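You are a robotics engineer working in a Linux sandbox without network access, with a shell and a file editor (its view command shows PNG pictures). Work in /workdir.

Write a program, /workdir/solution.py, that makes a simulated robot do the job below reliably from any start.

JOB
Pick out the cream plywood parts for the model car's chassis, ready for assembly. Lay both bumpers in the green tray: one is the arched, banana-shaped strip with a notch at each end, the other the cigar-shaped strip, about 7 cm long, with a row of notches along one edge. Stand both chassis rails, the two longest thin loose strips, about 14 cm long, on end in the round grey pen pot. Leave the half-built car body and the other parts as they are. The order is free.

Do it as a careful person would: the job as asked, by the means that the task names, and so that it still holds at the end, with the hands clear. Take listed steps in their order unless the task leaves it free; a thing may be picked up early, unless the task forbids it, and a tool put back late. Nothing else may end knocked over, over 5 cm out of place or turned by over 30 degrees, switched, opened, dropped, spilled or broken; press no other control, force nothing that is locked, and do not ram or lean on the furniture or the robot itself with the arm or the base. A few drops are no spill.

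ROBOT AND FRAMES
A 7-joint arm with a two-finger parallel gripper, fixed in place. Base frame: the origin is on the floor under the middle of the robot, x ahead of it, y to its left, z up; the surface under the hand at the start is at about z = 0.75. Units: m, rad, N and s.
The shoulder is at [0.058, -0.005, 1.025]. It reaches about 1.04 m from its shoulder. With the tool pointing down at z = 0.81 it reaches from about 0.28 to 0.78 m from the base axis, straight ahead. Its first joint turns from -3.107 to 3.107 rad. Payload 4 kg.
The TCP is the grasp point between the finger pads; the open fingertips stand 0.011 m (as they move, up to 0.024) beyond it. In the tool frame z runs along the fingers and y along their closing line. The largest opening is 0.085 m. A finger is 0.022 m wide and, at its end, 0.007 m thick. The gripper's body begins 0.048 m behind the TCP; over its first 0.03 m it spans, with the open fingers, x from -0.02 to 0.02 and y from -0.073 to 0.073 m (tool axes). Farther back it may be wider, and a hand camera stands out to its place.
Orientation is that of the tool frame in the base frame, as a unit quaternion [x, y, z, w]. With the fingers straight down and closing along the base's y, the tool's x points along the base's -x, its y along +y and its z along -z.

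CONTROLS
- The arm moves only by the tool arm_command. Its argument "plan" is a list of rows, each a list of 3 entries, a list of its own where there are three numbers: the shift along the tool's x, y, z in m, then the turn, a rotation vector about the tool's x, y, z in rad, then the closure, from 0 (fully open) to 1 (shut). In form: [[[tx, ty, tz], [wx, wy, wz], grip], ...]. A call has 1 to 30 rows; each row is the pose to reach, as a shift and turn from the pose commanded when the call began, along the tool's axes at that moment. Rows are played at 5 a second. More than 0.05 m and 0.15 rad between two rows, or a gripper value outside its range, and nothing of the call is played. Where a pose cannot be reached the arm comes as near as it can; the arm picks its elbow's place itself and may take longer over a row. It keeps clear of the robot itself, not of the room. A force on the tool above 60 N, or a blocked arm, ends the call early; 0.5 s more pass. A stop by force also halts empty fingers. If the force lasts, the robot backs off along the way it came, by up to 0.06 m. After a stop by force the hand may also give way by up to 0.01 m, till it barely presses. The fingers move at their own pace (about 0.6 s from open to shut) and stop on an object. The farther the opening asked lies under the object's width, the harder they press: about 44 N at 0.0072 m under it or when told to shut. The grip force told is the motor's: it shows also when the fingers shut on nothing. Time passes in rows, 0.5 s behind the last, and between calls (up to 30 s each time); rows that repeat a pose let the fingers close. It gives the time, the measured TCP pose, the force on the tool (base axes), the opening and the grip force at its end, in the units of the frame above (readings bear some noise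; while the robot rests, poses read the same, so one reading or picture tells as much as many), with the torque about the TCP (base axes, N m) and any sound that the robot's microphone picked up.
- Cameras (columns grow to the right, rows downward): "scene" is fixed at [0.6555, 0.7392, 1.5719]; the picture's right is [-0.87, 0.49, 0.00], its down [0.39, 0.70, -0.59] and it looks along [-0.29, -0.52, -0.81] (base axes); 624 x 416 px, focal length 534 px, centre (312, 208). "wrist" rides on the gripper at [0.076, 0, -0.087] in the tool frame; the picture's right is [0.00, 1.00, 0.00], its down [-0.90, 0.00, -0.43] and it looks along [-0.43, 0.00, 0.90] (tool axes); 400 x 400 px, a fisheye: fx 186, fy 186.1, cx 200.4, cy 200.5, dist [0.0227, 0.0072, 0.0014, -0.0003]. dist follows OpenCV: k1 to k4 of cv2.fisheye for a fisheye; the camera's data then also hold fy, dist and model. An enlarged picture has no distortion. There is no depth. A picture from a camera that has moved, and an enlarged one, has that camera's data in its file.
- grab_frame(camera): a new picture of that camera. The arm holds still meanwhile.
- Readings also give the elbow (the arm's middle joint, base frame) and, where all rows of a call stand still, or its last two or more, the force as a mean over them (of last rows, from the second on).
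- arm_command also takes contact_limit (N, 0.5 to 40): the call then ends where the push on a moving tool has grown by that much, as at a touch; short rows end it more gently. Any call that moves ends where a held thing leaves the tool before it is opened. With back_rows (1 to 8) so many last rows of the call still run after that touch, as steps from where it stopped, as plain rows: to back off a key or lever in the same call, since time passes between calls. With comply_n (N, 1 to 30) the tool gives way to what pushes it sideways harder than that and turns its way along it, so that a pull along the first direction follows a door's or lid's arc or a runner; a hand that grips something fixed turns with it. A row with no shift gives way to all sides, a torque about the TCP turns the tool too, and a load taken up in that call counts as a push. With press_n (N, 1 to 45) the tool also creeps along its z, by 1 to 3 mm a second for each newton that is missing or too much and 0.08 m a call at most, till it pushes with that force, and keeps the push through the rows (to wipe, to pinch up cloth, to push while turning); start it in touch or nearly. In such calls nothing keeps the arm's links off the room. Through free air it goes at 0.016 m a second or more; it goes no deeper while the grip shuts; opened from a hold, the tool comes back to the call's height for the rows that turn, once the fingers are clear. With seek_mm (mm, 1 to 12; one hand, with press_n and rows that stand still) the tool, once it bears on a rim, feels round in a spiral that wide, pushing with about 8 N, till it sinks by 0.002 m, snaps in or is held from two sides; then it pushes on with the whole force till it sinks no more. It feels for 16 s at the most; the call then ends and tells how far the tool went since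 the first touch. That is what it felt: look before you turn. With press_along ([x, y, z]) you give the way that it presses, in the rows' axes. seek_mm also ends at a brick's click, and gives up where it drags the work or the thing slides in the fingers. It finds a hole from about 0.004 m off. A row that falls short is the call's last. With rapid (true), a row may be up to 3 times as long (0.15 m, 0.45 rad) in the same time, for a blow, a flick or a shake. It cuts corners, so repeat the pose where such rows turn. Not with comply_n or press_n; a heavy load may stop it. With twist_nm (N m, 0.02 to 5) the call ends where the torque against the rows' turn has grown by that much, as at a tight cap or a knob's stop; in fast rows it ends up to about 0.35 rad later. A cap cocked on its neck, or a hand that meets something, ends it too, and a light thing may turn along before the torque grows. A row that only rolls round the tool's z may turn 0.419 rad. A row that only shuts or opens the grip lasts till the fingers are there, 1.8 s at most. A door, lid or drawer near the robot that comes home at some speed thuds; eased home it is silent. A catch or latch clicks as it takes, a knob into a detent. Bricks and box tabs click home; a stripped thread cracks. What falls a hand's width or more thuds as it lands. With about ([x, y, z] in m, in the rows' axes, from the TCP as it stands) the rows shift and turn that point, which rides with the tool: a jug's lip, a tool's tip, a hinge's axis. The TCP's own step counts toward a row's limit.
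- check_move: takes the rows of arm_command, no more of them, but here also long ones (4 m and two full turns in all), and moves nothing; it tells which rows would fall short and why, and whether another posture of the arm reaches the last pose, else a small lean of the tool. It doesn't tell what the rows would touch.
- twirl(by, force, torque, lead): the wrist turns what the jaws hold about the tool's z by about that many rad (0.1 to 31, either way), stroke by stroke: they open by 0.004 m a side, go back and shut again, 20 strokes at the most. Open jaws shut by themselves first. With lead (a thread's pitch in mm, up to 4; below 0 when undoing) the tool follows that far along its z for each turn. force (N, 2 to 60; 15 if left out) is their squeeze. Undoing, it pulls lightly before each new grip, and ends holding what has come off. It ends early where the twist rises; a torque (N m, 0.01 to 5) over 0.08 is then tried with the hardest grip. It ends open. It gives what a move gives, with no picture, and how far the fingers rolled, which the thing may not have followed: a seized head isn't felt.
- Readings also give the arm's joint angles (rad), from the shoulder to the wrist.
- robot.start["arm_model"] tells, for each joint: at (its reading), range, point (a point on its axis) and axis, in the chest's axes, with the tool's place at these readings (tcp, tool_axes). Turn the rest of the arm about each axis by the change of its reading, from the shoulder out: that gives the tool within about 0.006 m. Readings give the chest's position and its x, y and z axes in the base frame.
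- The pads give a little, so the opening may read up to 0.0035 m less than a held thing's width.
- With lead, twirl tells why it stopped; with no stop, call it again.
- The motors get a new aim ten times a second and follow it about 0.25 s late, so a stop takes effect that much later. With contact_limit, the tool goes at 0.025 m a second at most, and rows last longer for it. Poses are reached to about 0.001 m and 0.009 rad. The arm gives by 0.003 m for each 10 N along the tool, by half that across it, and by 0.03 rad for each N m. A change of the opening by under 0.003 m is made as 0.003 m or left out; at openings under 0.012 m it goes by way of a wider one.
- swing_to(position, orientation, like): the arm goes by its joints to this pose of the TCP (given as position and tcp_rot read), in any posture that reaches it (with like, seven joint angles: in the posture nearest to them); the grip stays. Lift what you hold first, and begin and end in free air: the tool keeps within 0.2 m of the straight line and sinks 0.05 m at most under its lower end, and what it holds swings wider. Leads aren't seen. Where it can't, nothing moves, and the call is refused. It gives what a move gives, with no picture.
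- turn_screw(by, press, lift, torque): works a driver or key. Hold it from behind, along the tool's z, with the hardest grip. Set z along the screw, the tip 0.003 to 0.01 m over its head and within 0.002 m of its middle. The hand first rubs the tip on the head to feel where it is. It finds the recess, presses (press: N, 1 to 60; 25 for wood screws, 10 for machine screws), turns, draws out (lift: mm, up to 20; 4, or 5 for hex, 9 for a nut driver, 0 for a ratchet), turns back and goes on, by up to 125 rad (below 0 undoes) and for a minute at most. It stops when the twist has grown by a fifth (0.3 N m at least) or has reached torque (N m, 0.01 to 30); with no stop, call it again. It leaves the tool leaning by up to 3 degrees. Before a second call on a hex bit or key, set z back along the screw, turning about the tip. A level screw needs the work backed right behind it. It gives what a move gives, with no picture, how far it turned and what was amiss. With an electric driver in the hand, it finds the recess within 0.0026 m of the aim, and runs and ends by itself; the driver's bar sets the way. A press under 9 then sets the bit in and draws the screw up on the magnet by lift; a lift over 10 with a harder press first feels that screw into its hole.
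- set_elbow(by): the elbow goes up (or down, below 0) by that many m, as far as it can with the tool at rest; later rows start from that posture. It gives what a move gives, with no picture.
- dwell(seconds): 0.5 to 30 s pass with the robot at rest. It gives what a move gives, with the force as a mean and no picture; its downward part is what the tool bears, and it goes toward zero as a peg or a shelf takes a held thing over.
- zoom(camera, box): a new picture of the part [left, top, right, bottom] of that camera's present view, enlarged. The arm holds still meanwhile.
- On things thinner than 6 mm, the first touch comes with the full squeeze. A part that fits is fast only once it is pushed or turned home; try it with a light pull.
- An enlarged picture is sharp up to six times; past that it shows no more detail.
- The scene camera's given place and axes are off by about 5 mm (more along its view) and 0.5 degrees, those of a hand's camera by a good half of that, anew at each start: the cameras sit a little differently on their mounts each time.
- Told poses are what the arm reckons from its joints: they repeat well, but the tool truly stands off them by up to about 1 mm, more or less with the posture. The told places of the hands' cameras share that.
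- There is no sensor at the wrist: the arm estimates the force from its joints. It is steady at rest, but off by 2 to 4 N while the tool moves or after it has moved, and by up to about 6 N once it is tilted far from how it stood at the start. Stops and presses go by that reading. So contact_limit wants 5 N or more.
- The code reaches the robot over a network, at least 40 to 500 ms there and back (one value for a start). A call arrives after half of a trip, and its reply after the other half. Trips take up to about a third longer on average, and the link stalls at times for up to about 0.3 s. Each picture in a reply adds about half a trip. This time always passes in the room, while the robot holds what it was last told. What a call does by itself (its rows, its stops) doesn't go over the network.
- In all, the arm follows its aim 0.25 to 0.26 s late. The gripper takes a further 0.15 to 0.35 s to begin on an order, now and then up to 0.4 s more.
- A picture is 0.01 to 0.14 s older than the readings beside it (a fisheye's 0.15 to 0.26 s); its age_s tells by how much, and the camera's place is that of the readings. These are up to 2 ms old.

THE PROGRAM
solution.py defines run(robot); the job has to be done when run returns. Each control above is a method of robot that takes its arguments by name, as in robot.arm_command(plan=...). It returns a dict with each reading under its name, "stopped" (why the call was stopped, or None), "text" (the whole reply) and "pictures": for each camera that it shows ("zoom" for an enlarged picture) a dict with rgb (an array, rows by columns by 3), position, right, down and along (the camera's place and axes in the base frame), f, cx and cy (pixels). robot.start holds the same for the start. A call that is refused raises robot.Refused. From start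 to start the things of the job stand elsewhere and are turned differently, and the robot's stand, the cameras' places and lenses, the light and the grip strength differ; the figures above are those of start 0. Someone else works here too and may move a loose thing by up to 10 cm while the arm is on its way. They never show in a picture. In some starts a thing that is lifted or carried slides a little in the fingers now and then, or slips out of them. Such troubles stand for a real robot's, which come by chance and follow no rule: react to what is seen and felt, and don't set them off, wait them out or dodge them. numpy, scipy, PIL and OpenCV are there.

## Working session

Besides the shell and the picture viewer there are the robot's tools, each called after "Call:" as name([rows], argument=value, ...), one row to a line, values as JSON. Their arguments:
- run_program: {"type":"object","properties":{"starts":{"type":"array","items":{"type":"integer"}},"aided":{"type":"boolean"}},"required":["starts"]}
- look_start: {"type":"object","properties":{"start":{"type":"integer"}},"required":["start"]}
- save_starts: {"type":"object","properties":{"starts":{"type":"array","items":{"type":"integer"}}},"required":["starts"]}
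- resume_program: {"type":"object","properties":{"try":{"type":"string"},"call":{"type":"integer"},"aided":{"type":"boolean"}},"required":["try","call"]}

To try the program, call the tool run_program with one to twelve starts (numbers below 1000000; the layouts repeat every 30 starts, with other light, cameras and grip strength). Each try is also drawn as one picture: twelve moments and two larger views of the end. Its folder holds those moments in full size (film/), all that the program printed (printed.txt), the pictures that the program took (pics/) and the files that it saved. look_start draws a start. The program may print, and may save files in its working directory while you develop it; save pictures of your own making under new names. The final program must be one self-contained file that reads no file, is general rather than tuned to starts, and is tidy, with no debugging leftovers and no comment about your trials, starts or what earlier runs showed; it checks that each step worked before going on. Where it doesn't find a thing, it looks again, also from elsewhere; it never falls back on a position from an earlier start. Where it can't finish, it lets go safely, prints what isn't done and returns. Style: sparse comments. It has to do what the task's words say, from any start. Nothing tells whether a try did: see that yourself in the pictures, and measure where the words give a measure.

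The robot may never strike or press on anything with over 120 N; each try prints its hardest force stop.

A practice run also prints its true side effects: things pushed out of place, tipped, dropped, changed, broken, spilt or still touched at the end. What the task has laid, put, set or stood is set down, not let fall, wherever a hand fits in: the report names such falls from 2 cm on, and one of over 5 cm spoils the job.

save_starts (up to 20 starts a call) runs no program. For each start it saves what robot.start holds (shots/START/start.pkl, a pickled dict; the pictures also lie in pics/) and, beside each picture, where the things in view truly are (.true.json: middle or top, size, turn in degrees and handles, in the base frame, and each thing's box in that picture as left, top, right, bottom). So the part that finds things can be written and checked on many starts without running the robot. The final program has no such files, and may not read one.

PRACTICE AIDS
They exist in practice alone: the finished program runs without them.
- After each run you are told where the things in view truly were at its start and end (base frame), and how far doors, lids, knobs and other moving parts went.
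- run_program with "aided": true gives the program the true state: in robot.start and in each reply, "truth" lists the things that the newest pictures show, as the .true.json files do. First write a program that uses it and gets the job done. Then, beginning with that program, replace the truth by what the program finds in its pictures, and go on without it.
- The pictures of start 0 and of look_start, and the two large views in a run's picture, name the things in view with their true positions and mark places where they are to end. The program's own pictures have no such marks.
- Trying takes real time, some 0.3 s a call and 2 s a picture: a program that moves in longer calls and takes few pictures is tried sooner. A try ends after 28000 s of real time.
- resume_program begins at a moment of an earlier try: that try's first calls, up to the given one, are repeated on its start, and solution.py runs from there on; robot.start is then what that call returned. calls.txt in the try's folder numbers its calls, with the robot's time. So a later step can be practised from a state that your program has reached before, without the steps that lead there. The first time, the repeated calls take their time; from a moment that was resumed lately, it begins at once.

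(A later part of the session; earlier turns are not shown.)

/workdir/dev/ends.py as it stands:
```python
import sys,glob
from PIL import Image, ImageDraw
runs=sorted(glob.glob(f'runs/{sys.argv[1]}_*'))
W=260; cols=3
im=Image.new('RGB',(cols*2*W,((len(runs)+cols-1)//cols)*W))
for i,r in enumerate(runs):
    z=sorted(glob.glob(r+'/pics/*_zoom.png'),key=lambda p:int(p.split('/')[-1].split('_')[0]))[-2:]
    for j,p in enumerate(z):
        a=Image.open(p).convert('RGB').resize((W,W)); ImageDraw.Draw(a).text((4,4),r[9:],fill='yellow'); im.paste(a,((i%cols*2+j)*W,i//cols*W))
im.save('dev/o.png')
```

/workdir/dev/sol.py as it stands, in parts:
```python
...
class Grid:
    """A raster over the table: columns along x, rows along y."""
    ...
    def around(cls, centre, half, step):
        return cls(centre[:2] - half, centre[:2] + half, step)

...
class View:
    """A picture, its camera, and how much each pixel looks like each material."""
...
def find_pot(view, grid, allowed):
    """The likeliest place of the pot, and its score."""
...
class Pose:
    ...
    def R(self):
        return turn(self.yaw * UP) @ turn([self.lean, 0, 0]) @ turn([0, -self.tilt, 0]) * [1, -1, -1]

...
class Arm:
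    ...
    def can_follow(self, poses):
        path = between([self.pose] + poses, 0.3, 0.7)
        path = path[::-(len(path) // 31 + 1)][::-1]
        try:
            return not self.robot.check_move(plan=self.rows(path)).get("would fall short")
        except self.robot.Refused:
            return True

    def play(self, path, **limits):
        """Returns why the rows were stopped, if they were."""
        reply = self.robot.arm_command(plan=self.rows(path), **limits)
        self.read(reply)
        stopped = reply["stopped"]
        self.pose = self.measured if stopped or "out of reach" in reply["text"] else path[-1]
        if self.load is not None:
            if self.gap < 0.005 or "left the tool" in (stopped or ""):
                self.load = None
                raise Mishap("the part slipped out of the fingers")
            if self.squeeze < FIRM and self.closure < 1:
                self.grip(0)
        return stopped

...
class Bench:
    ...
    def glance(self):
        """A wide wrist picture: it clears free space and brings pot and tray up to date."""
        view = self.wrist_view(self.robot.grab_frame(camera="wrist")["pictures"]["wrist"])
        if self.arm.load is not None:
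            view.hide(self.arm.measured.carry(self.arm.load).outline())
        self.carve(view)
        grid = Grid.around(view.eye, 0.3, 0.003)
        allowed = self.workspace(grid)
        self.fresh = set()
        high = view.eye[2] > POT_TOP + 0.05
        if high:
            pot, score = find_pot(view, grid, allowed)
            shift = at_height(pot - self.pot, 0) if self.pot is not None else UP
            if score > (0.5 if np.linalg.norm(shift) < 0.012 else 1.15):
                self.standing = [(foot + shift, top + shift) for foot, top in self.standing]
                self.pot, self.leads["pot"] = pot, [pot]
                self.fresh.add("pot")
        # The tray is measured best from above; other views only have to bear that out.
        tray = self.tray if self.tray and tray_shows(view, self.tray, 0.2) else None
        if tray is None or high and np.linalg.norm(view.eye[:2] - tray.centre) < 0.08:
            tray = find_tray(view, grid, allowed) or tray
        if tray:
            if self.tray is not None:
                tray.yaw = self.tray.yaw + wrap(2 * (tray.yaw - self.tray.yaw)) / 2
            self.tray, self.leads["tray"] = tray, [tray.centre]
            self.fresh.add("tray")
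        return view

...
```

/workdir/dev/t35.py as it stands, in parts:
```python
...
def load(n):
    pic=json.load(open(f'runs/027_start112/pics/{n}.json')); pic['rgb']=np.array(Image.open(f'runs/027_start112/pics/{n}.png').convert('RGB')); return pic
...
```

Call:
run_program(starts=[144,145,146,147,148,149,150,151,152,153,154,155])

```text
start 144: the program ran to its end; ended at 552 s after 211 calls; force stops 0; side effects: none; picture: runs/041_start144/film.png
truly, at the start (base frame, m): front bumper middle [0.577, 0.403, 0.751], turned 33.0 degrees; parts tray top [0.671, 0.141, 0.751], turned 41.0 degrees; rear bumper middle [0.571, 0.444, 0.751], turned -4.0 degrees; chassis rail middle [0.498, 0.157, 0.751], turned 100.0 degrees; pen pot middle [0.469, 0.376, 0.799], turned -56.0 degrees; chassis rail middle [0.22, 0.576, 0.751], turned -129.0 degrees; parts tray middle [0.671, 0.141, 0.758], turned 41.0 degrees
truly, at the end (base frame, m): front bumper middle [0.665, 0.147, 0.753], turned 41.0 degrees; parts tray top [0.671, 0.141, 0.751], turned 41.0 degrees; rear bumper middle [0.686, 0.127, 0.753], turned 40.0 degrees; chassis rail middle [0.472, 0.368, 0.811], turned 157.0 degrees; pen pot middle [0.468, 0.376, 0.799], turned -56.0 degrees; chassis rail middle [0.491, 0.382, 0.819], turned -135.0 degrees; parts tray middle [0.671, 0.141, 0.758], turned 41.0 degrees; spoked wheel middle [0.697, 0.369, 0.751], turned 51.0 degrees; spoked wheel middle [0.731, 0.405, 0.751], turned 55.0 degrees; plywood sheet middle [0.891, 0.205, 0.751], turned 37.0 degrees; floor plate middle [0.704, 0.423, 0.754], turned -78.0 degrees; seat side middle [0.684, 0.435, 0.751], turned -23.0 degrees; hub disc middle [0.898, 0.256, 0.751], turned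 37.0 degrees; spoked wheel middle [0.756, 0.432, 0.751], turned 1.0 degrees; spoked wheel middle [0.727, 0.445, 0.751], turned 39.0 degrees; wing mirror middle [0.668, 0.47, 0.751], turned -71.0 degrees
Both bumpers lie in the tray and both rails stand in the pot.

start 145: the program ran to its end; ended at 485 s after 189 calls; force stops 0; side effects: none; picture: runs/041_start145/film.png
truly, at the start (base frame, m): front bumper middle [0.577, 0.403, 0.751], turned 33.0 degrees; parts tray top [0.725, 0.125, 0.751], turned 46.0 degrees; rear bumper middle [0.571, 0.444, 0.751], turned -4.0 degrees; chassis rail middle [0.808, 0.024, 0.751], turned -28.0 degrees; pen pot middle [0.28, 0.567, 0.799], turned 107.0 degrees; chassis rail middle [0.073, 0.445, 0.751], turned -170.0 degrees
truly, at the end (base frame, m): front bumper middle [0.73, 0.12, 0.753], turned 45.0 degrees; parts tray top [0.725, 0.125, 0.751], turned 46.0 degrees; rear bumper middle [0.71, 0.138, 0.753], turned 47.0 degrees; chassis rail middle [0.289, 0.562, 0.811], turned -132.0 degrees; pen pot middle [0.281, 0.561, 0.799], turned 107.0 degrees; chassis rail middle [0.275, 0.565, 0.81], turned 176.0 degrees; parts tray middle [0.725, 0.125, 0.758], turned 46.0 degrees; spoked wheel middle [0.697, 0.369, 0.751], turned 51.0 degrees; plywood sheet middle [0.891, 0.205, 0.751], turned 37.0 degrees; hub disc middle [0.898, 0.256, 0.751], turned 37.0 degrees; spoked wheel middle [0.731, 0.405, 0.751], turned 55.0 degrees; floor plate middle [0.704, 0.423, 0.754], turned -78.0 degrees; seat side middle [0.684, 0.435, 0.751], turned -23.0 degrees; spoked wheel middle [0.756, 0.432, 0.751], turned 1.0 degrees; spoked wheel middle [0.727, 0.445, 0.751], turned 39.0 degrees; wing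 mirror middle [0.668, 0.47, 0.751], turned -71.0 degrees
Both bumpers lie in the tray and both rails stand in the pot.

start 146: the program ran to its end; ended at 443 s after 176 calls; force stops 0; side effects: none; picture: runs/041_start146/film.png
truly, at the start (base frame, m): front bumper middle [0.577, 0.474, 0.751], turned 33.0 degrees; parts tray top [0.643, 0.297, 0.751], turned 5.0 degrees; rear bumper middle [0.571, 0.514, 0.751], turned -4.0 degrees; chassis rail middle [0.561, 0.101, 0.751], turned 56.0 degrees; pen pot middle [0.234, 0.697, 0.799], turned -136.0 degrees; chassis rail middle [0.427, 0.361, 0.751], turned 150.0 degrees; parts tray middle [0.643, 0.297, 0.758], turned 5.0 degrees
truly, at the end (base frame, m): front bumper middle [0.643, 0.288, 0.753], turned 4.0 degrees; parts tray top [0.643, 0.297, 0.751], turned 5.0 degrees; rear bumper middle [0.64, 0.32, 0.753], turned 7.0 degrees; chassis rail middle [0.228, 0.72, 0.819], turned 86.0 degrees; pen pot middle [0.235, 0.697, 0.799], turned -136.0 degrees; chassis rail middle [0.26, 0.691, 0.82], turned -168.0 degrees; parts tray middle [0.643, 0.297, 0.758], turned 5.0 degrees; spoked wheel middle [0.697, 0.44, 0.751], turned 51.0 degrees; floor plate middle [0.704, 0.494, 0.754], turned -78.0 degrees; spoked wheel middle [0.731, 0.475, 0.751], turned 55.0 degrees; seat side middle [0.684, 0.506, 0.751], turned -23.0 degrees; wing mirror middle [0.668, 0.541, 0.751], turned -71.0 degrees; spoked wheel middle [0.727, 0.516, 0.751], turned 39.0 degrees; spoked wheel middle [0.756, 0.502, 0.751], turned 1.0 degrees; dashboard middle [0.583, 0.571, 0.751], turned -64.0 degrees; hub disc middle [0.636, 0.568, 0.751], turned 15.0 degrees
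Both bumpers lie in the tray and both rails stand in the pot.

start 147: the program ran to its end; ended at 459 s after 174 calls; force stops 0; side effects: none; picture: runs/041_start147/film.png
truly, at the start (base frame, m): front bumper middle [0.577, 0.403, 0.751], turned 33.0 degrees; parts tray top [0.541, 0.257, 0.751], turned 6.0 degrees; rear bumper middle [0.571, 0.444, 0.751], turned -4.0 degrees; chassis rail middle [0.661, -0.002, 0.751], turned 58.0 degrees; pen pot middle [0.317, 0.495, 0.799], turned -137.0 degrees; chassis rail middle [0.174, 0.358, 0.751], turned 175.0 degrees
truly, at the end (base frame, m): front bumper middle [0.539, 0.265, 0.753], turned 4.0 degrees; parts tray top [0.541, 0.257, 0.751], turned 6.0 degrees; rear bumper middle [0.544, 0.24, 0.753], turned 5.0 degrees; chassis rail middle [0.297, 0.513, 0.82], turned -16.0 degrees; pen pot middle [0.317, 0.495, 0.799], turned -137.0 degrees; chassis rail middle [0.321, 0.491, 0.81], turned 159.0 degrees; parts tray middle [0.541, 0.257, 0.758], turned 6.0 degrees; spoked wheel middle [0.697, 0.369, 0.751], turned 51.0 degrees; dashboard middle [0.583, 0.5, 0.751], turned -64.0 degrees; seat side middle [0.684, 0.435, 0.751], turned -23.0 degrees; side panel middle [0.562, 0.549, 0.807], turned 63.0 degrees; floor plate middle [0.704, 0.423, 0.754], turned -78.0 degrees; console rib middle [0.601, 0.516, 0.751], turned -54.0 degrees; wing mirror middle [0.668, 0.47, 0.751], turned -71.0 degrees; spoked wheel middle [0.731, 0.405, 0.751], turned 55.0 degrees; hub disc middle [0.636, 0.497, 0.751], turned 15.0 degrees
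Both bumpers lie in the tray and both rails stand in the pot.

start 148: the program ran to its end; ended at 427 s after 174 calls; force stops 0; side effects: none; picture: runs/041_start148/film.png
truly, at the start (base frame, m): front bumper middle [0.542, 0.439, 0.751], turned 33.0 degrees; parts tray top [0.67, 0.133, 0.751], turned -74.0 degrees; rear bumper middle [0.535, 0.479, 0.751], turned -4.0 degrees; chassis rail middle [0.483, 0.148, 0.751], turned 109.0 degrees; pen pot middle [0.261, 0.533, 0.799], turned 111.0 degrees; chassis rail middle [0.311, 0.27, 0.751], turned 104.0 degrees
truly, at the end (base frame, m): front bumper middle [0.662, 0.131, 0.753], turned -76.0 degrees; parts tray top [0.67, 0.133, 0.751], turned -74.0 degrees; rear bumper middle [0.691, 0.138, 0.753], turned -75.0 degrees; chassis rail middle [0.254, 0.535, 0.811], turned -53.0 degrees; pen pot middle [0.261, 0.533, 0.799], turned 111.0 degrees; chassis rail middle [0.268, 0.531, 0.811], turned 143.0 degrees; parts tray middle [0.67, 0.133, 0.758], turned -74.0 degrees; plywood sheet middle [0.856, 0.241, 0.751], turned 37.0 degrees; spoked wheel middle [0.662, 0.405, 0.751], turned 51.0 degrees; hub disc middle [0.863, 0.291, 0.751], turned 37.0 degrees; spoked wheel middle [0.696, 0.44, 0.751], turned 55.0 degrees; floor plate middle [0.669, 0.458, 0.754], turned -78.0 degrees; seat side middle [0.649, 0.471, 0.751], turned -23.0 degrees; spoked wheel middle [0.72, 0.467, 0.751], turned 1.0 degrees; display base middle [0.962, 0.036, 0.756], turned -45.0 degrees; spoked wheel middle [0.692, 0.481, 0.751], turned 39.0 degrees
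Both bumpers lie in the tray and both rails stand in the pot.

start 149: the program ran to its end; ended at 476 s after 182 calls; force stops 0; side effects: none; picture: runs/041_start149/film.png
truly, at the start (base frame, m): front bumper middle [0.643, -0.123, 0.751], turned -12.0 degrees; parts tray top [0.544, -0.445, 0.751], turned -43.0 degrees; rear bumper middle [0.667, -0.09, 0.751], turned -49.0 degrees; chassis rail middle [0.604, -0.276, 0.751], turned -15.0 degrees; pen pot middle [0.515, 0.087, 0.799], turned -112.0 degrees; chassis rail middle [0.427, -0.047, 0.751], turned -73.0 degrees; parts tray middle [0.544, -0.445, 0.758], turned -43.0 degrees
truly, at the end (base frame, m): front bumper middle [0.551, -0.44, 0.753], turned -44.0 degrees; parts tray top [0.544, -0.445, 0.751], turned -43.0 degrees; rear bumper middle [0.531, -0.46, 0.753], turned -43.0 degrees; chassis rail middle [0.514, 0.077, 0.811], turned 137.0 degrees; pen pot middle [0.515, 0.087, 0.799], turned -112.0 degrees; chassis rail middle [0.517, 0.095, 0.81], turned -64.0 degrees; parts tray middle [0.544, -0.445, 0.758], turned -43.0 degrees; plywood sheet middle [0.725, -0.485, 0.751], turned -8.0 degrees; spoked wheel middle [0.704, -0.232, 0.751], turned 6.0 degrees; hub disc middle [0.766, -0.454, 0.751], turned -8.0 degrees; spoked wheel middle [0.753, -0.231, 0.751], turned 10.0 degrees; display base middle [0.655, -0.705, 0.756], turned -90.0 degrees; floor plate middle [0.747, -0.199, 0.754], turned -123.0 degrees; seat side middle [0.742, -0.176, 0.751], turned -68.0 degrees; spoked wheel middle [0.789, -0.23, 0.751], turned -44.0 degrees; spoked wheel middle [0.779, -0.199, 0.751], turned -6.0 degrees
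Both bumpers lie in the tray and both rails stand in the pot.

start 150: the program ran to its end; ended at 353 s after 177 calls; force stops 0; side effects: none; picture: runs/041_start150/film.png
truly, at the start (base frame, m): front bumper middle [0.577, 0.403, 0.751], turned 33.0 degrees; parts tray top [0.658, 0.207, 0.751], turned 40.0 degrees; rear bumper middle [0.571, 0.444, 0.751], turned -4.0 degrees; chassis rail middle [0.535, 0.259, 0.751], turned 64.0 degrees; pen pot middle [0.497, 0.411, 0.799], turned -54.0 degrees; chassis rail middle [0.177, 0.374, 0.751], turned -85.0 degrees
truly, at the end (base frame, m): front bumper middle [0.654, 0.213, 0.753], turned 40.0 degrees; parts tray top [0.658, 0.207, 0.751], turned 40.0 degrees; rear bumper middle [0.671, 0.191, 0.753], turned 39.0 degrees; chassis rail middle [0.416, 0.466, 0.81], turned 95.0 degrees; pen pot middle [0.411, 0.459, 0.799], turned -57.0 degrees; chassis rail middle [0.4, 0.465, 0.813], turned -31.0 degrees; parts tray middle [0.658, 0.207, 0.758], turned 40.0 degrees; spoked wheel middle [0.697, 0.369, 0.751], turned 51.0 degrees; floor plate middle [0.704, 0.423, 0.754], turned -78.0 degrees; spoked wheel middle [0.731, 0.405, 0.751], turned 55.0 degrees; seat side middle [0.684, 0.435, 0.751], turned -23.0 degrees; spoked wheel middle [0.727, 0.445, 0.751], turned 39.0 degrees; wing mirror middle [0.668, 0.47, 0.751], turned -71.0 degrees; spoked wheel middle [0.756, 0.432, 0.751], turned 1.0 degrees; plywood sheet middle [0.891, 0.205, 0.751], turned 37.0 degrees; dashboard middle [0.583, 0.5, 0.751], turned -64.0 degrees
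Both bumpers lie in the tray and both rails stand in the pot.

start 151: the program ran to its end; ended at 456 s after 175 calls; force stops 0; side effects: none; picture: runs/041_start151/film.png
truly, at the start (base frame, m): front bumper middle [0.648, 0.404, 0.751], turned 33.0 degrees; parts tray top [0.713, 0.182, 0.751], turned 130.0 degrees; rear bumper middle [0.641, 0.444, 0.751], turned -4.0 degrees; chassis rail middle [0.545, 0.167, 0.751], turned -103.0 degrees; pen pot middle [0.503, 0.461, 0.799], turned -2.0 degrees; chassis rail middle [0.276, 0.374, 0.751], turned -126.0 degrees; side panel middle [0.633, 0.549, 0.807], turned 63.0 degrees
truly, at the end (base frame, m): front bumper middle [0.72, 0.188, 0.753], turned 129.0 degrees; parts tray top [0.714, 0.182, 0.751], turned 130.0 degrees; rear bumper middle [0.697, 0.168, 0.753], turned -49.0 degrees; chassis rail middle [0.506, 0.466, 0.811], turned -119.0 degrees; pen pot middle [0.503, 0.461, 0.799], turned -2.0 degrees; chassis rail middle [0.516, 0.461, 0.812], turned -123.0 degrees; parts tray middle [0.714, 0.182, 0.758], turned 130.0 degrees; spoked wheel middle [0.768, 0.369, 0.751], turned 51.0 degrees; floor plate middle [0.775, 0.423, 0.754], turned -78.0 degrees; spoked wheel middle [0.802, 0.405, 0.751], turned 55.0 degrees; seat side middle [0.755, 0.435, 0.751], turned -23.0 degrees; wing mirror middle [0.739, 0.47, 0.751], turned -71.0 degrees; spoked wheel middle [0.798, 0.445, 0.751], turned 39.0 degrees; spoked wheel middle [0.826, 0.432, 0.751], turned 1.0 degrees; plywood sheet middle [0.962, 0.205, 0.751], turned 37.0 degrees; dashboard middle [0.654, 0.5, 0.751], turned -64.0 degrees
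Both bumpers lie in the tray and both rails stand in the pot.

start 152: the program ran to its end; ended at 420 s after 180 calls; force stops 0; side effects: none; picture: runs/041_start152/film.png
truly, at the start (base frame, m): front bumper middle [0.542, 0.439, 0.751], turned 33.0 degrees; parts tray top [0.661, 0.274, 0.751], turned -117.0 degrees; rear bumper middle [0.535, 0.479, 0.751], turned -4.0 degrees; chassis rail middle [0.701, -0.038, 0.751], turned -5.0 degrees; pen pot middle [0.379, 0.48, 0.799], turned -116.0 degrees; chassis rail middle [0.147, 0.637, 0.751], turned -22.0 degrees
truly, at the end (base frame, m): front bumper middle [0.654, 0.277, 0.753], turned 62.0 degrees; parts tray top [0.661, 0.274, 0.751], turned -117.0 degrees; rear bumper middle [0.679, 0.265, 0.753], turned -117.0 degrees; chassis rail middle [0.384, 0.493, 0.812], turned -56.0 degrees; pen pot middle [0.379, 0.48, 0.799], turned -116.0 degrees; chassis rail middle [0.375, 0.484, 0.81], turned -53.0 degrees; parts tray middle [0.661, 0.274, 0.758], turned -117.0 degrees; spoked wheel middle [0.662, 0.405, 0.751], turned 51.0 degrees; spoked wheel middle [0.696, 0.44, 0.751], turned 55.0 degrees; floor plate middle [0.669, 0.458, 0.754], turned -78.0 degrees; seat side middle [0.649, 0.471, 0.751], turned -23.0 degrees; spoked wheel middle [0.692, 0.481, 0.751], turned 39.0 degrees; spoked wheel middle [0.72, 0.467, 0.751], turned 1.0 degrees; wing mirror middle [0.633, 0.506, 0.751], turned -71.0 degrees; plywood sheet middle [0.856, 0.241, 0.751], turned 37.0 degrees; hub disc middle [0.863, 0.291, 0.751], turned 37.0 degrees
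Both bumpers lie in the tray and both rails stand in the pot.

start 153: the program ran to its end; ended at 398 s after 173 calls; force stops 0; side effects: none; picture: runs/041_start153/film.png
truly, at the start (base frame, m): front bumper middle [0.643, -0.123, 0.751], turned -12.0 degrees; parts tray top [0.521, -0.29, 0.751], turned -147.0 degrees; rear bumper middle [0.667, -0.09, 0.751], turned -49.0 degrees; chassis rail middle [0.372, -0.227, 0.751], turned 94.0 degrees; pen pot middle [0.571, 0.025, 0.799], turned 88.0 degrees; chassis rail middle [0.336, -0.112, 0.751], turned 88.0 degrees; parts tray middle [0.521, -0.29, 0.758], turned -147.0 degrees
truly, at the end (base frame, m): front bumper middle [0.518, -0.284, 0.753], turned 31.0 degrees; parts tray top [0.521, -0.29, 0.751], turned -147.0 degrees; rear bumper middle [0.532, -0.305, 0.753], turned 34.0 degrees; chassis rail middle [0.565, 0.003, 0.819], turned 101.0 degrees; pen pot middle [0.57, 0.025, 0.799], turned 88.0 degrees; chassis rail middle [0.577, 0.024, 0.81], turned 160.0 degrees; parts tray middle [0.521, -0.29, 0.758], turned -147.0 degrees; spoked wheel middle [0.704, -0.232, 0.751], turned 6.0 degrees; floor plate middle [0.747, -0.199, 0.754], turned -123.0 degrees; seat side middle [0.742, -0.176, 0.751], turned -68.0 degrees; spoked wheel middle [0.753, -0.232, 0.751], turned 10.0 degrees; wing mirror middle [0.755, -0.14, 0.751], turned -116.0 degrees; dashboard middle [0.716, -0.059, 0.751], turned -109.0 degrees; spoked wheel middle [0.779, -0.2, 0.751], turned -6.0 degrees; hub disc middle [0.751, -0.098, 0.751], turned -30.0 degrees; spoked wheel middle [0.789, -0.23, 0.751], turned -44.0 degrees
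Both bumpers lie in the tray and both rails stand in the pot.

start 154: the program ran to its end; ended at 417 s after 189 calls; force stops 0; side effects: none; picture: runs/041_start154/film.png
truly, at the start (base frame, m): front bumper middle [0.577, 0.403, 0.751], turned 33.0 degrees; parts tray top [0.619, 0.212, 0.751], turned -93.0 degrees; rear bumper middle [0.571, 0.444, 0.751], turned -4.0 degrees; chassis rail middle [0.413, 0.225, 0.751], turned -69.0 degrees; pen pot middle [0.348, 0.453, 0.799], turned -169.0 degrees; chassis rail middle [0.453, 0.377, 0.751], turned 44.0 degrees
truly, at the end (base frame, m): front bumper middle [0.626, 0.211, 0.753], turned 85.0 degrees; parts tray top [0.619, 0.212, 0.751], turned -93.0 degrees; rear bumper middle [0.598, 0.214, 0.753], turned 85.0 degrees; chassis rail middle [0.334, 0.47, 0.819], turned -20.0 degrees; pen pot middle [0.351, 0.452, 0.799], turned -169.0 degrees; chassis rail middle [0.344, 0.452, 0.81], turned -14.0 degrees; parts tray middle [0.619, 0.212, 0.758], turned -93.0 degrees; spoked wheel middle [0.697, 0.369, 0.751], turned 51.0 degrees; floor plate middle [0.704, 0.423, 0.754], turned -78.0 degrees; seat side middle [0.684, 0.435, 0.751], turned -23.0 degrees; spoked wheel middle [0.731, 0.405, 0.751], turned 55.0 degrees; wing mirror middle [0.668, 0.47, 0.751], turned -71.0 degrees; dashboard middle [0.583, 0.5, 0.751], turned -64.0 degrees; spoked wheel middle [0.727, 0.445, 0.751], turned 39.0 degrees; spoked wheel middle [0.756, 0.432, 0.751], turned 1.0 degrees; hub disc middle [0.636, 0.497, 0.751], turned 15.0 degrees
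Both bumpers lie in the tray and both rails stand in the pot.

start 155: the program ran to its end; ended at 429 s after 187 calls; force stops 0; side effects: none; picture: runs/041_start155/film.png
truly, at the start (base frame, m): front bumper middle [0.577, 0.403, 0.751], turned 33.0 degrees; parts tray top [0.72, 0.229, 0.751], turned 138.0 degrees; rear bumper middle [0.571, 0.444, 0.751], turned -4.0 degrees; chassis rail middle [0.367, 0.174, 0.751], turned -79.0 degrees; pen pot middle [0.435, 0.461, 0.799], turned 39.0 degrees; chassis rail middle [0.094, 0.387, 0.751], turned 149.0 degrees
truly, at the end (base frame, m): front bumper middle [0.715, 0.223, 0.753], turned -44.0 degrees; parts tray top [0.72, 0.229, 0.751], turned 138.0 degrees; rear bumper middle [0.729, 0.241, 0.753], turned -43.0 degrees; chassis rail middle [0.434, 0.485, 0.819], turned -64.0 degrees; pen pot middle [0.435, 0.461, 0.799], turned 39.0 degrees; chassis rail middle [0.441, 0.458, 0.81], turned 179.0 degrees; parts tray middle [0.72, 0.229, 0.758], turned 138.0 degrees; spoked wheel middle [0.697, 0.369, 0.751], turned 51.0 degrees; spoked wheel middle [0.731, 0.405, 0.751], turned 55.0 degrees; floor plate middle [0.704, 0.423, 0.754], turned -78.0 degrees; seat side middle [0.684, 0.435, 0.751], turned -23.0 degrees; plywood sheet middle [0.891, 0.205, 0.751], turned 37.0 degrees; spoked wheel middle [0.756, 0.432, 0.751], turned 1.0 degrees; spoked wheel middle [0.727, 0.445, 0.751], turned 39.0 degrees; hub disc middle [0.898, 0.256, 0.751], turned 37.0 degrees; wing mirror middle [0.668, 0.47, 0.751], turned -71.0 degrees
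Both bumpers lie in the tray and both rails stand in the pot.
```

```bash
cd /workdir && python3 dev/ends.py 039 && cp dev/o.png dev/o39.png && python3 dev/ends.py 041 && cmp solution.py runs/041_start155/solution.py && echo same && cat runs/041_*/printed.txt | sort | uniq -c
```

```text
same
     12 Both bumpers lie in the tray and both rails stand in the pot.
```

View /workdir/dev/o.png

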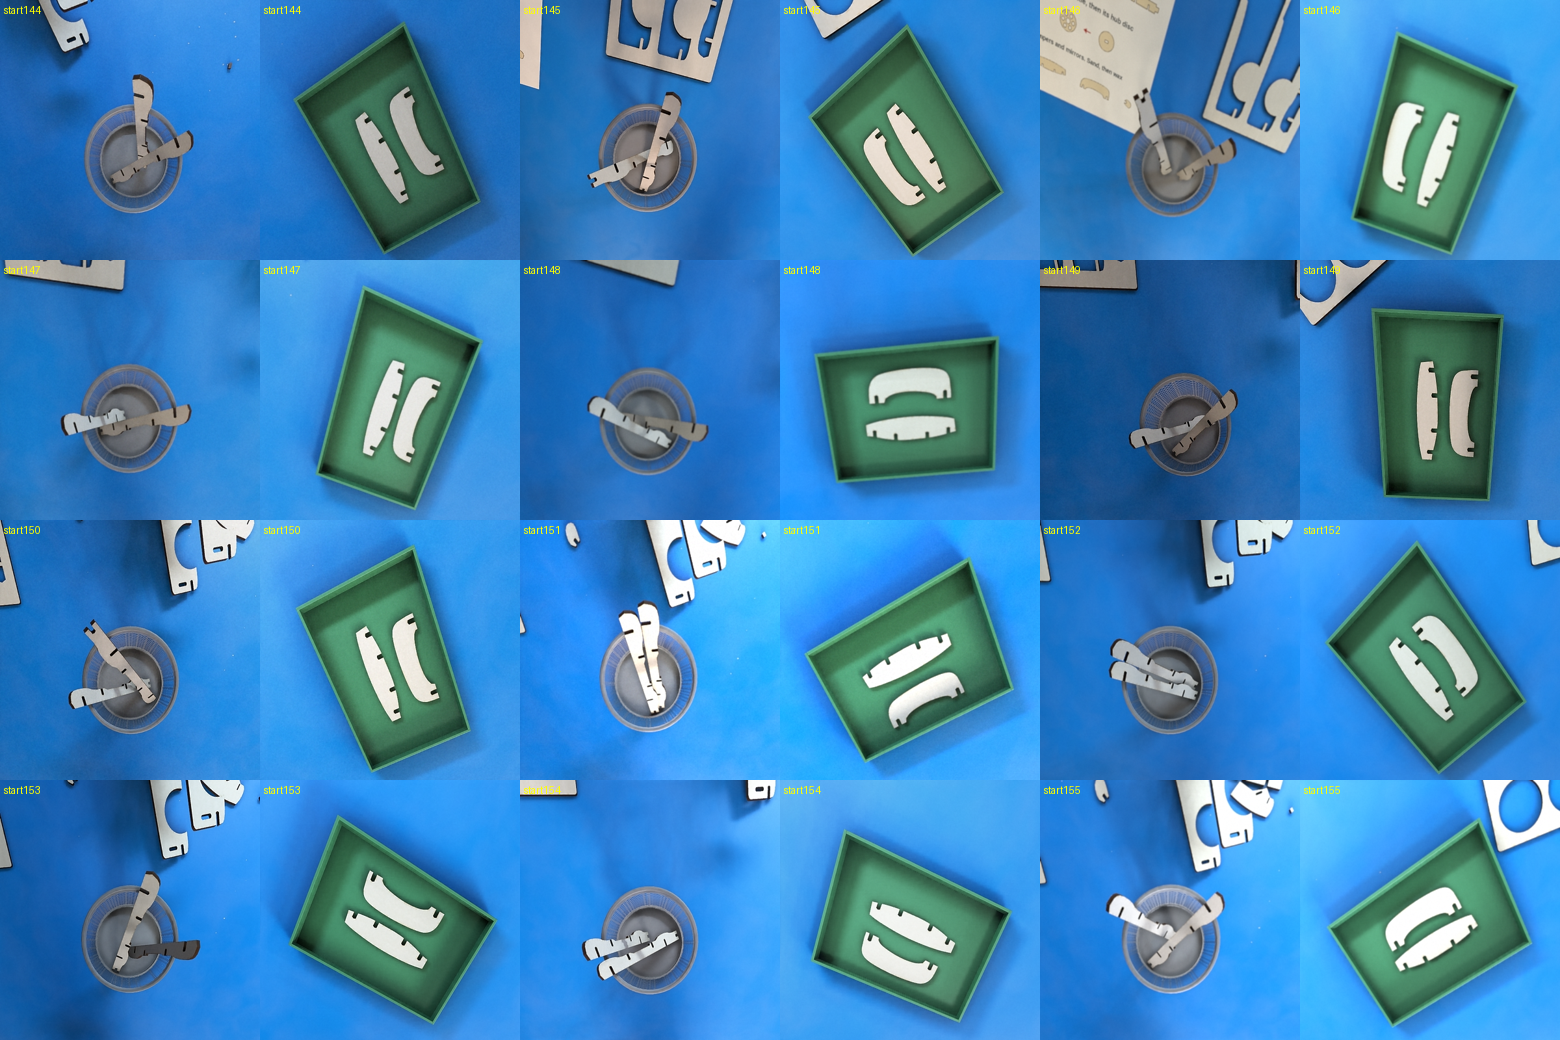

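View /workdir/dev/o39.png

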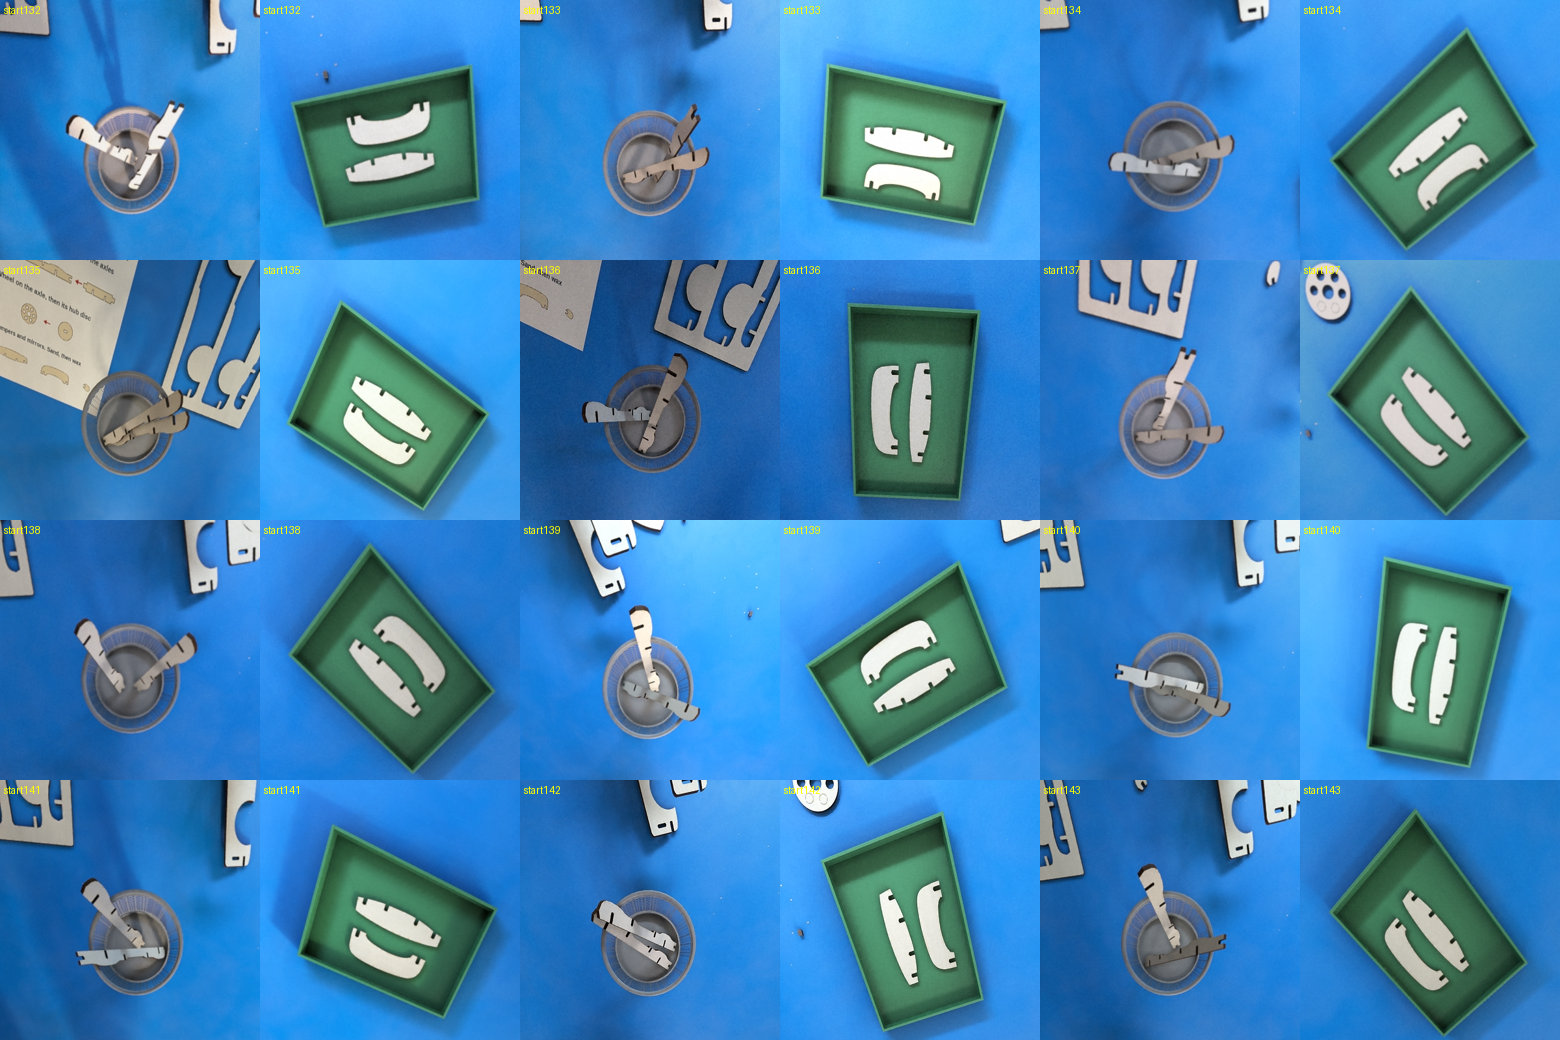

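View /workdir/runs/041_start150/film.png

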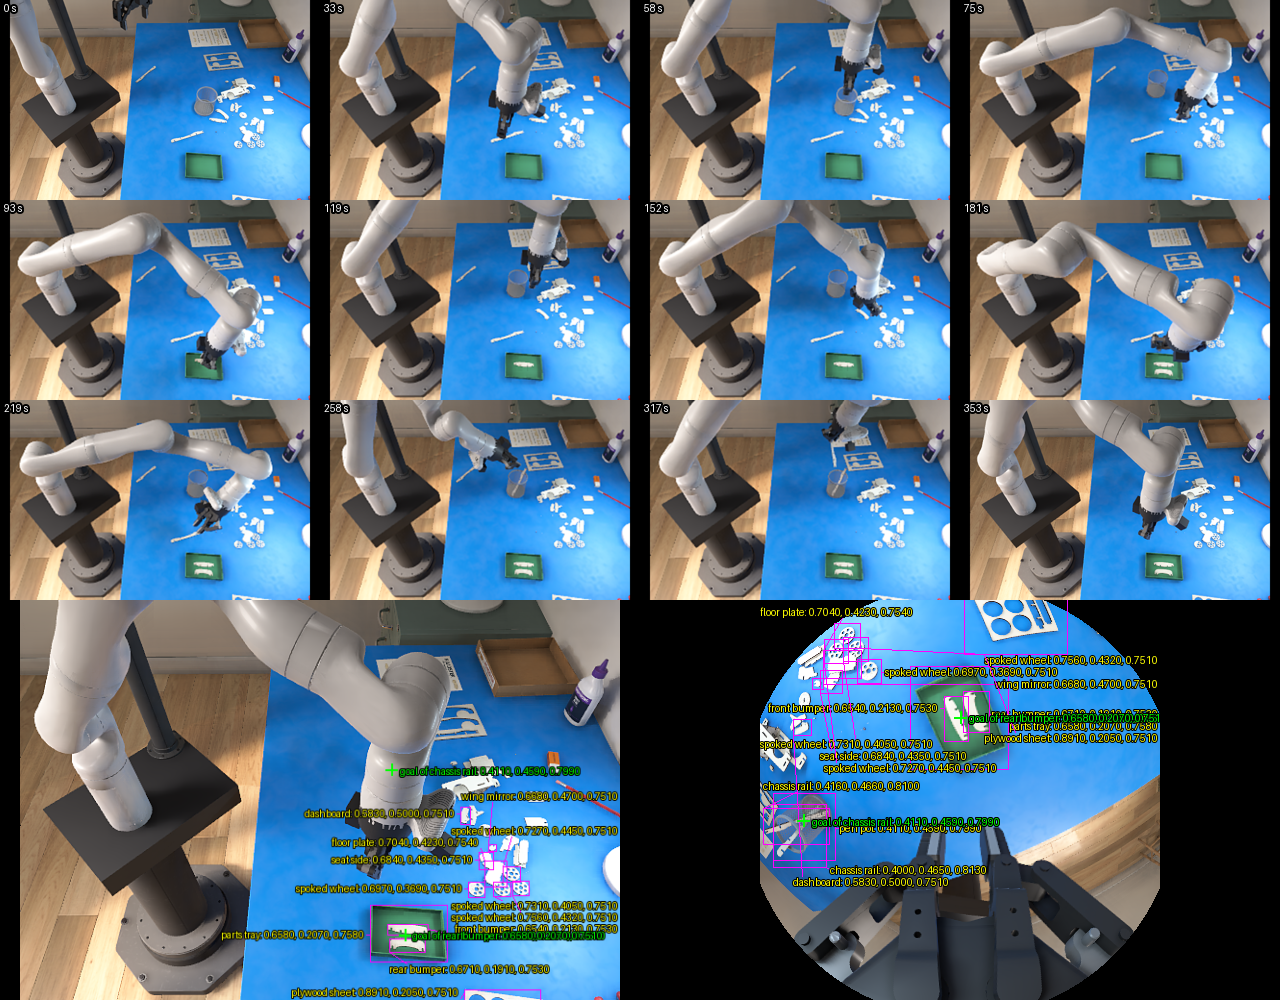

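```bash
cd /workdir && python3 - <<'E'
import sys,glob,json; sys.path.insert(0,'dev')
from sol import *
from PIL import Image
for p in sorted(glob.glob('runs/041_start150/pics/*_wrist.png'))[1:11]:
    c=json.load(open(p[:-4]+'.json')); c=c.get('camera',c) if isinstance(c.get('camera'),dict) else c
    c['rgb']=np.array(Image.open(p).convert('RGB'))
    v=View(c); g=Grid.around(np.array([0.45,0.43]),0.15,0.003)
    xy,s=find_pot(v,g,np.ones(g.shape,bool))
    ax=np.array([c['right'],c['down'],c['along']]); T=np.array([[0,1,0],[-0.9,0,-0.43],[-0.43,0,0.9]]); R=ax.T@T
    print(p[-13:], 'tcp',(v.eye-R@[0.076,0,-0.087]).round(3),'pot',xy.round(3),round(s,2))
E
awk '$1<=45' runs/041_start150/calls.txt | awk '{printf "%s:%s:%s  ", $1,$2,$4}' | sed 's/arm_command/A/g;s/grab_frame/G/g;s/check_move/C/g;s/dwell/D/g;s/zoom/Z/g'
```

```text
015_wrist.png tcp [0.587 0.186 0.955] pot [0.494 0.412] 2.38
020_wrist.png tcp [0.435 0.365 0.955] pot [0.496 0.411] 2.19
022_wrist.png tcp [0.517 0.36  0.954] pot [0.498 0.41 ] 2.22
027_wrist.png tcp [0.463 0.435 0.955] pot [0.498 0.41 ] 2.05
030_wrist.png tcp [0.566 0.289 0.955] pot [0.494 0.411] 2.46
036_wrist.png tcp [0.575 0.404 0.885] pot [0.494 0.412] 1.82
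055_wrist.png tcp [0.651 0.213 0.807] pot [0. 0.] 0.0
066_wrist.png tcp [0.585 0.185 0.956] pot [0.406 0.463] 2.08
071_wrist.png tcp [0.512 0.397 0.955] pot [0.408 0.459] 2.26
076_wrist.png tcp [0.456 0.47  0.955] pot [0.409 0.459] 2.07
1:0.2:G  2:1.2:Z  3:14.4:Z  4:33.0:A  5:33.9:A  6:34.7:A  7:36.0:D  8:36.1:Z  9:37.5:A  10:38.8:D  11:38.9:Z  12:39.4:G  13:42.0:D  14:42.1:Z  15:50.0:A  16:50.0:G  17:52.4:A  18:52.4:G  19:58.3:D  20:58.4:Z  21:61.0:A  22:61.0:G  23:63.7:A  24:63.7:G  25:65.7:A  26:67.9:C  27:69.2:A  28:71.1:A  29:71.2:G  30:74.0:A  31:75.3:D  32:75.4:Z  33:76.5:A  34:78.3:A  35:80.6:A  36:81.8:A  37:82.5:A  38:83.9:A  39:85.2:D  40:85.3:Z  41:86.8:C  42:90.2:A  43:91.5:D  44:91.6:Z  45:92.9:G  
```

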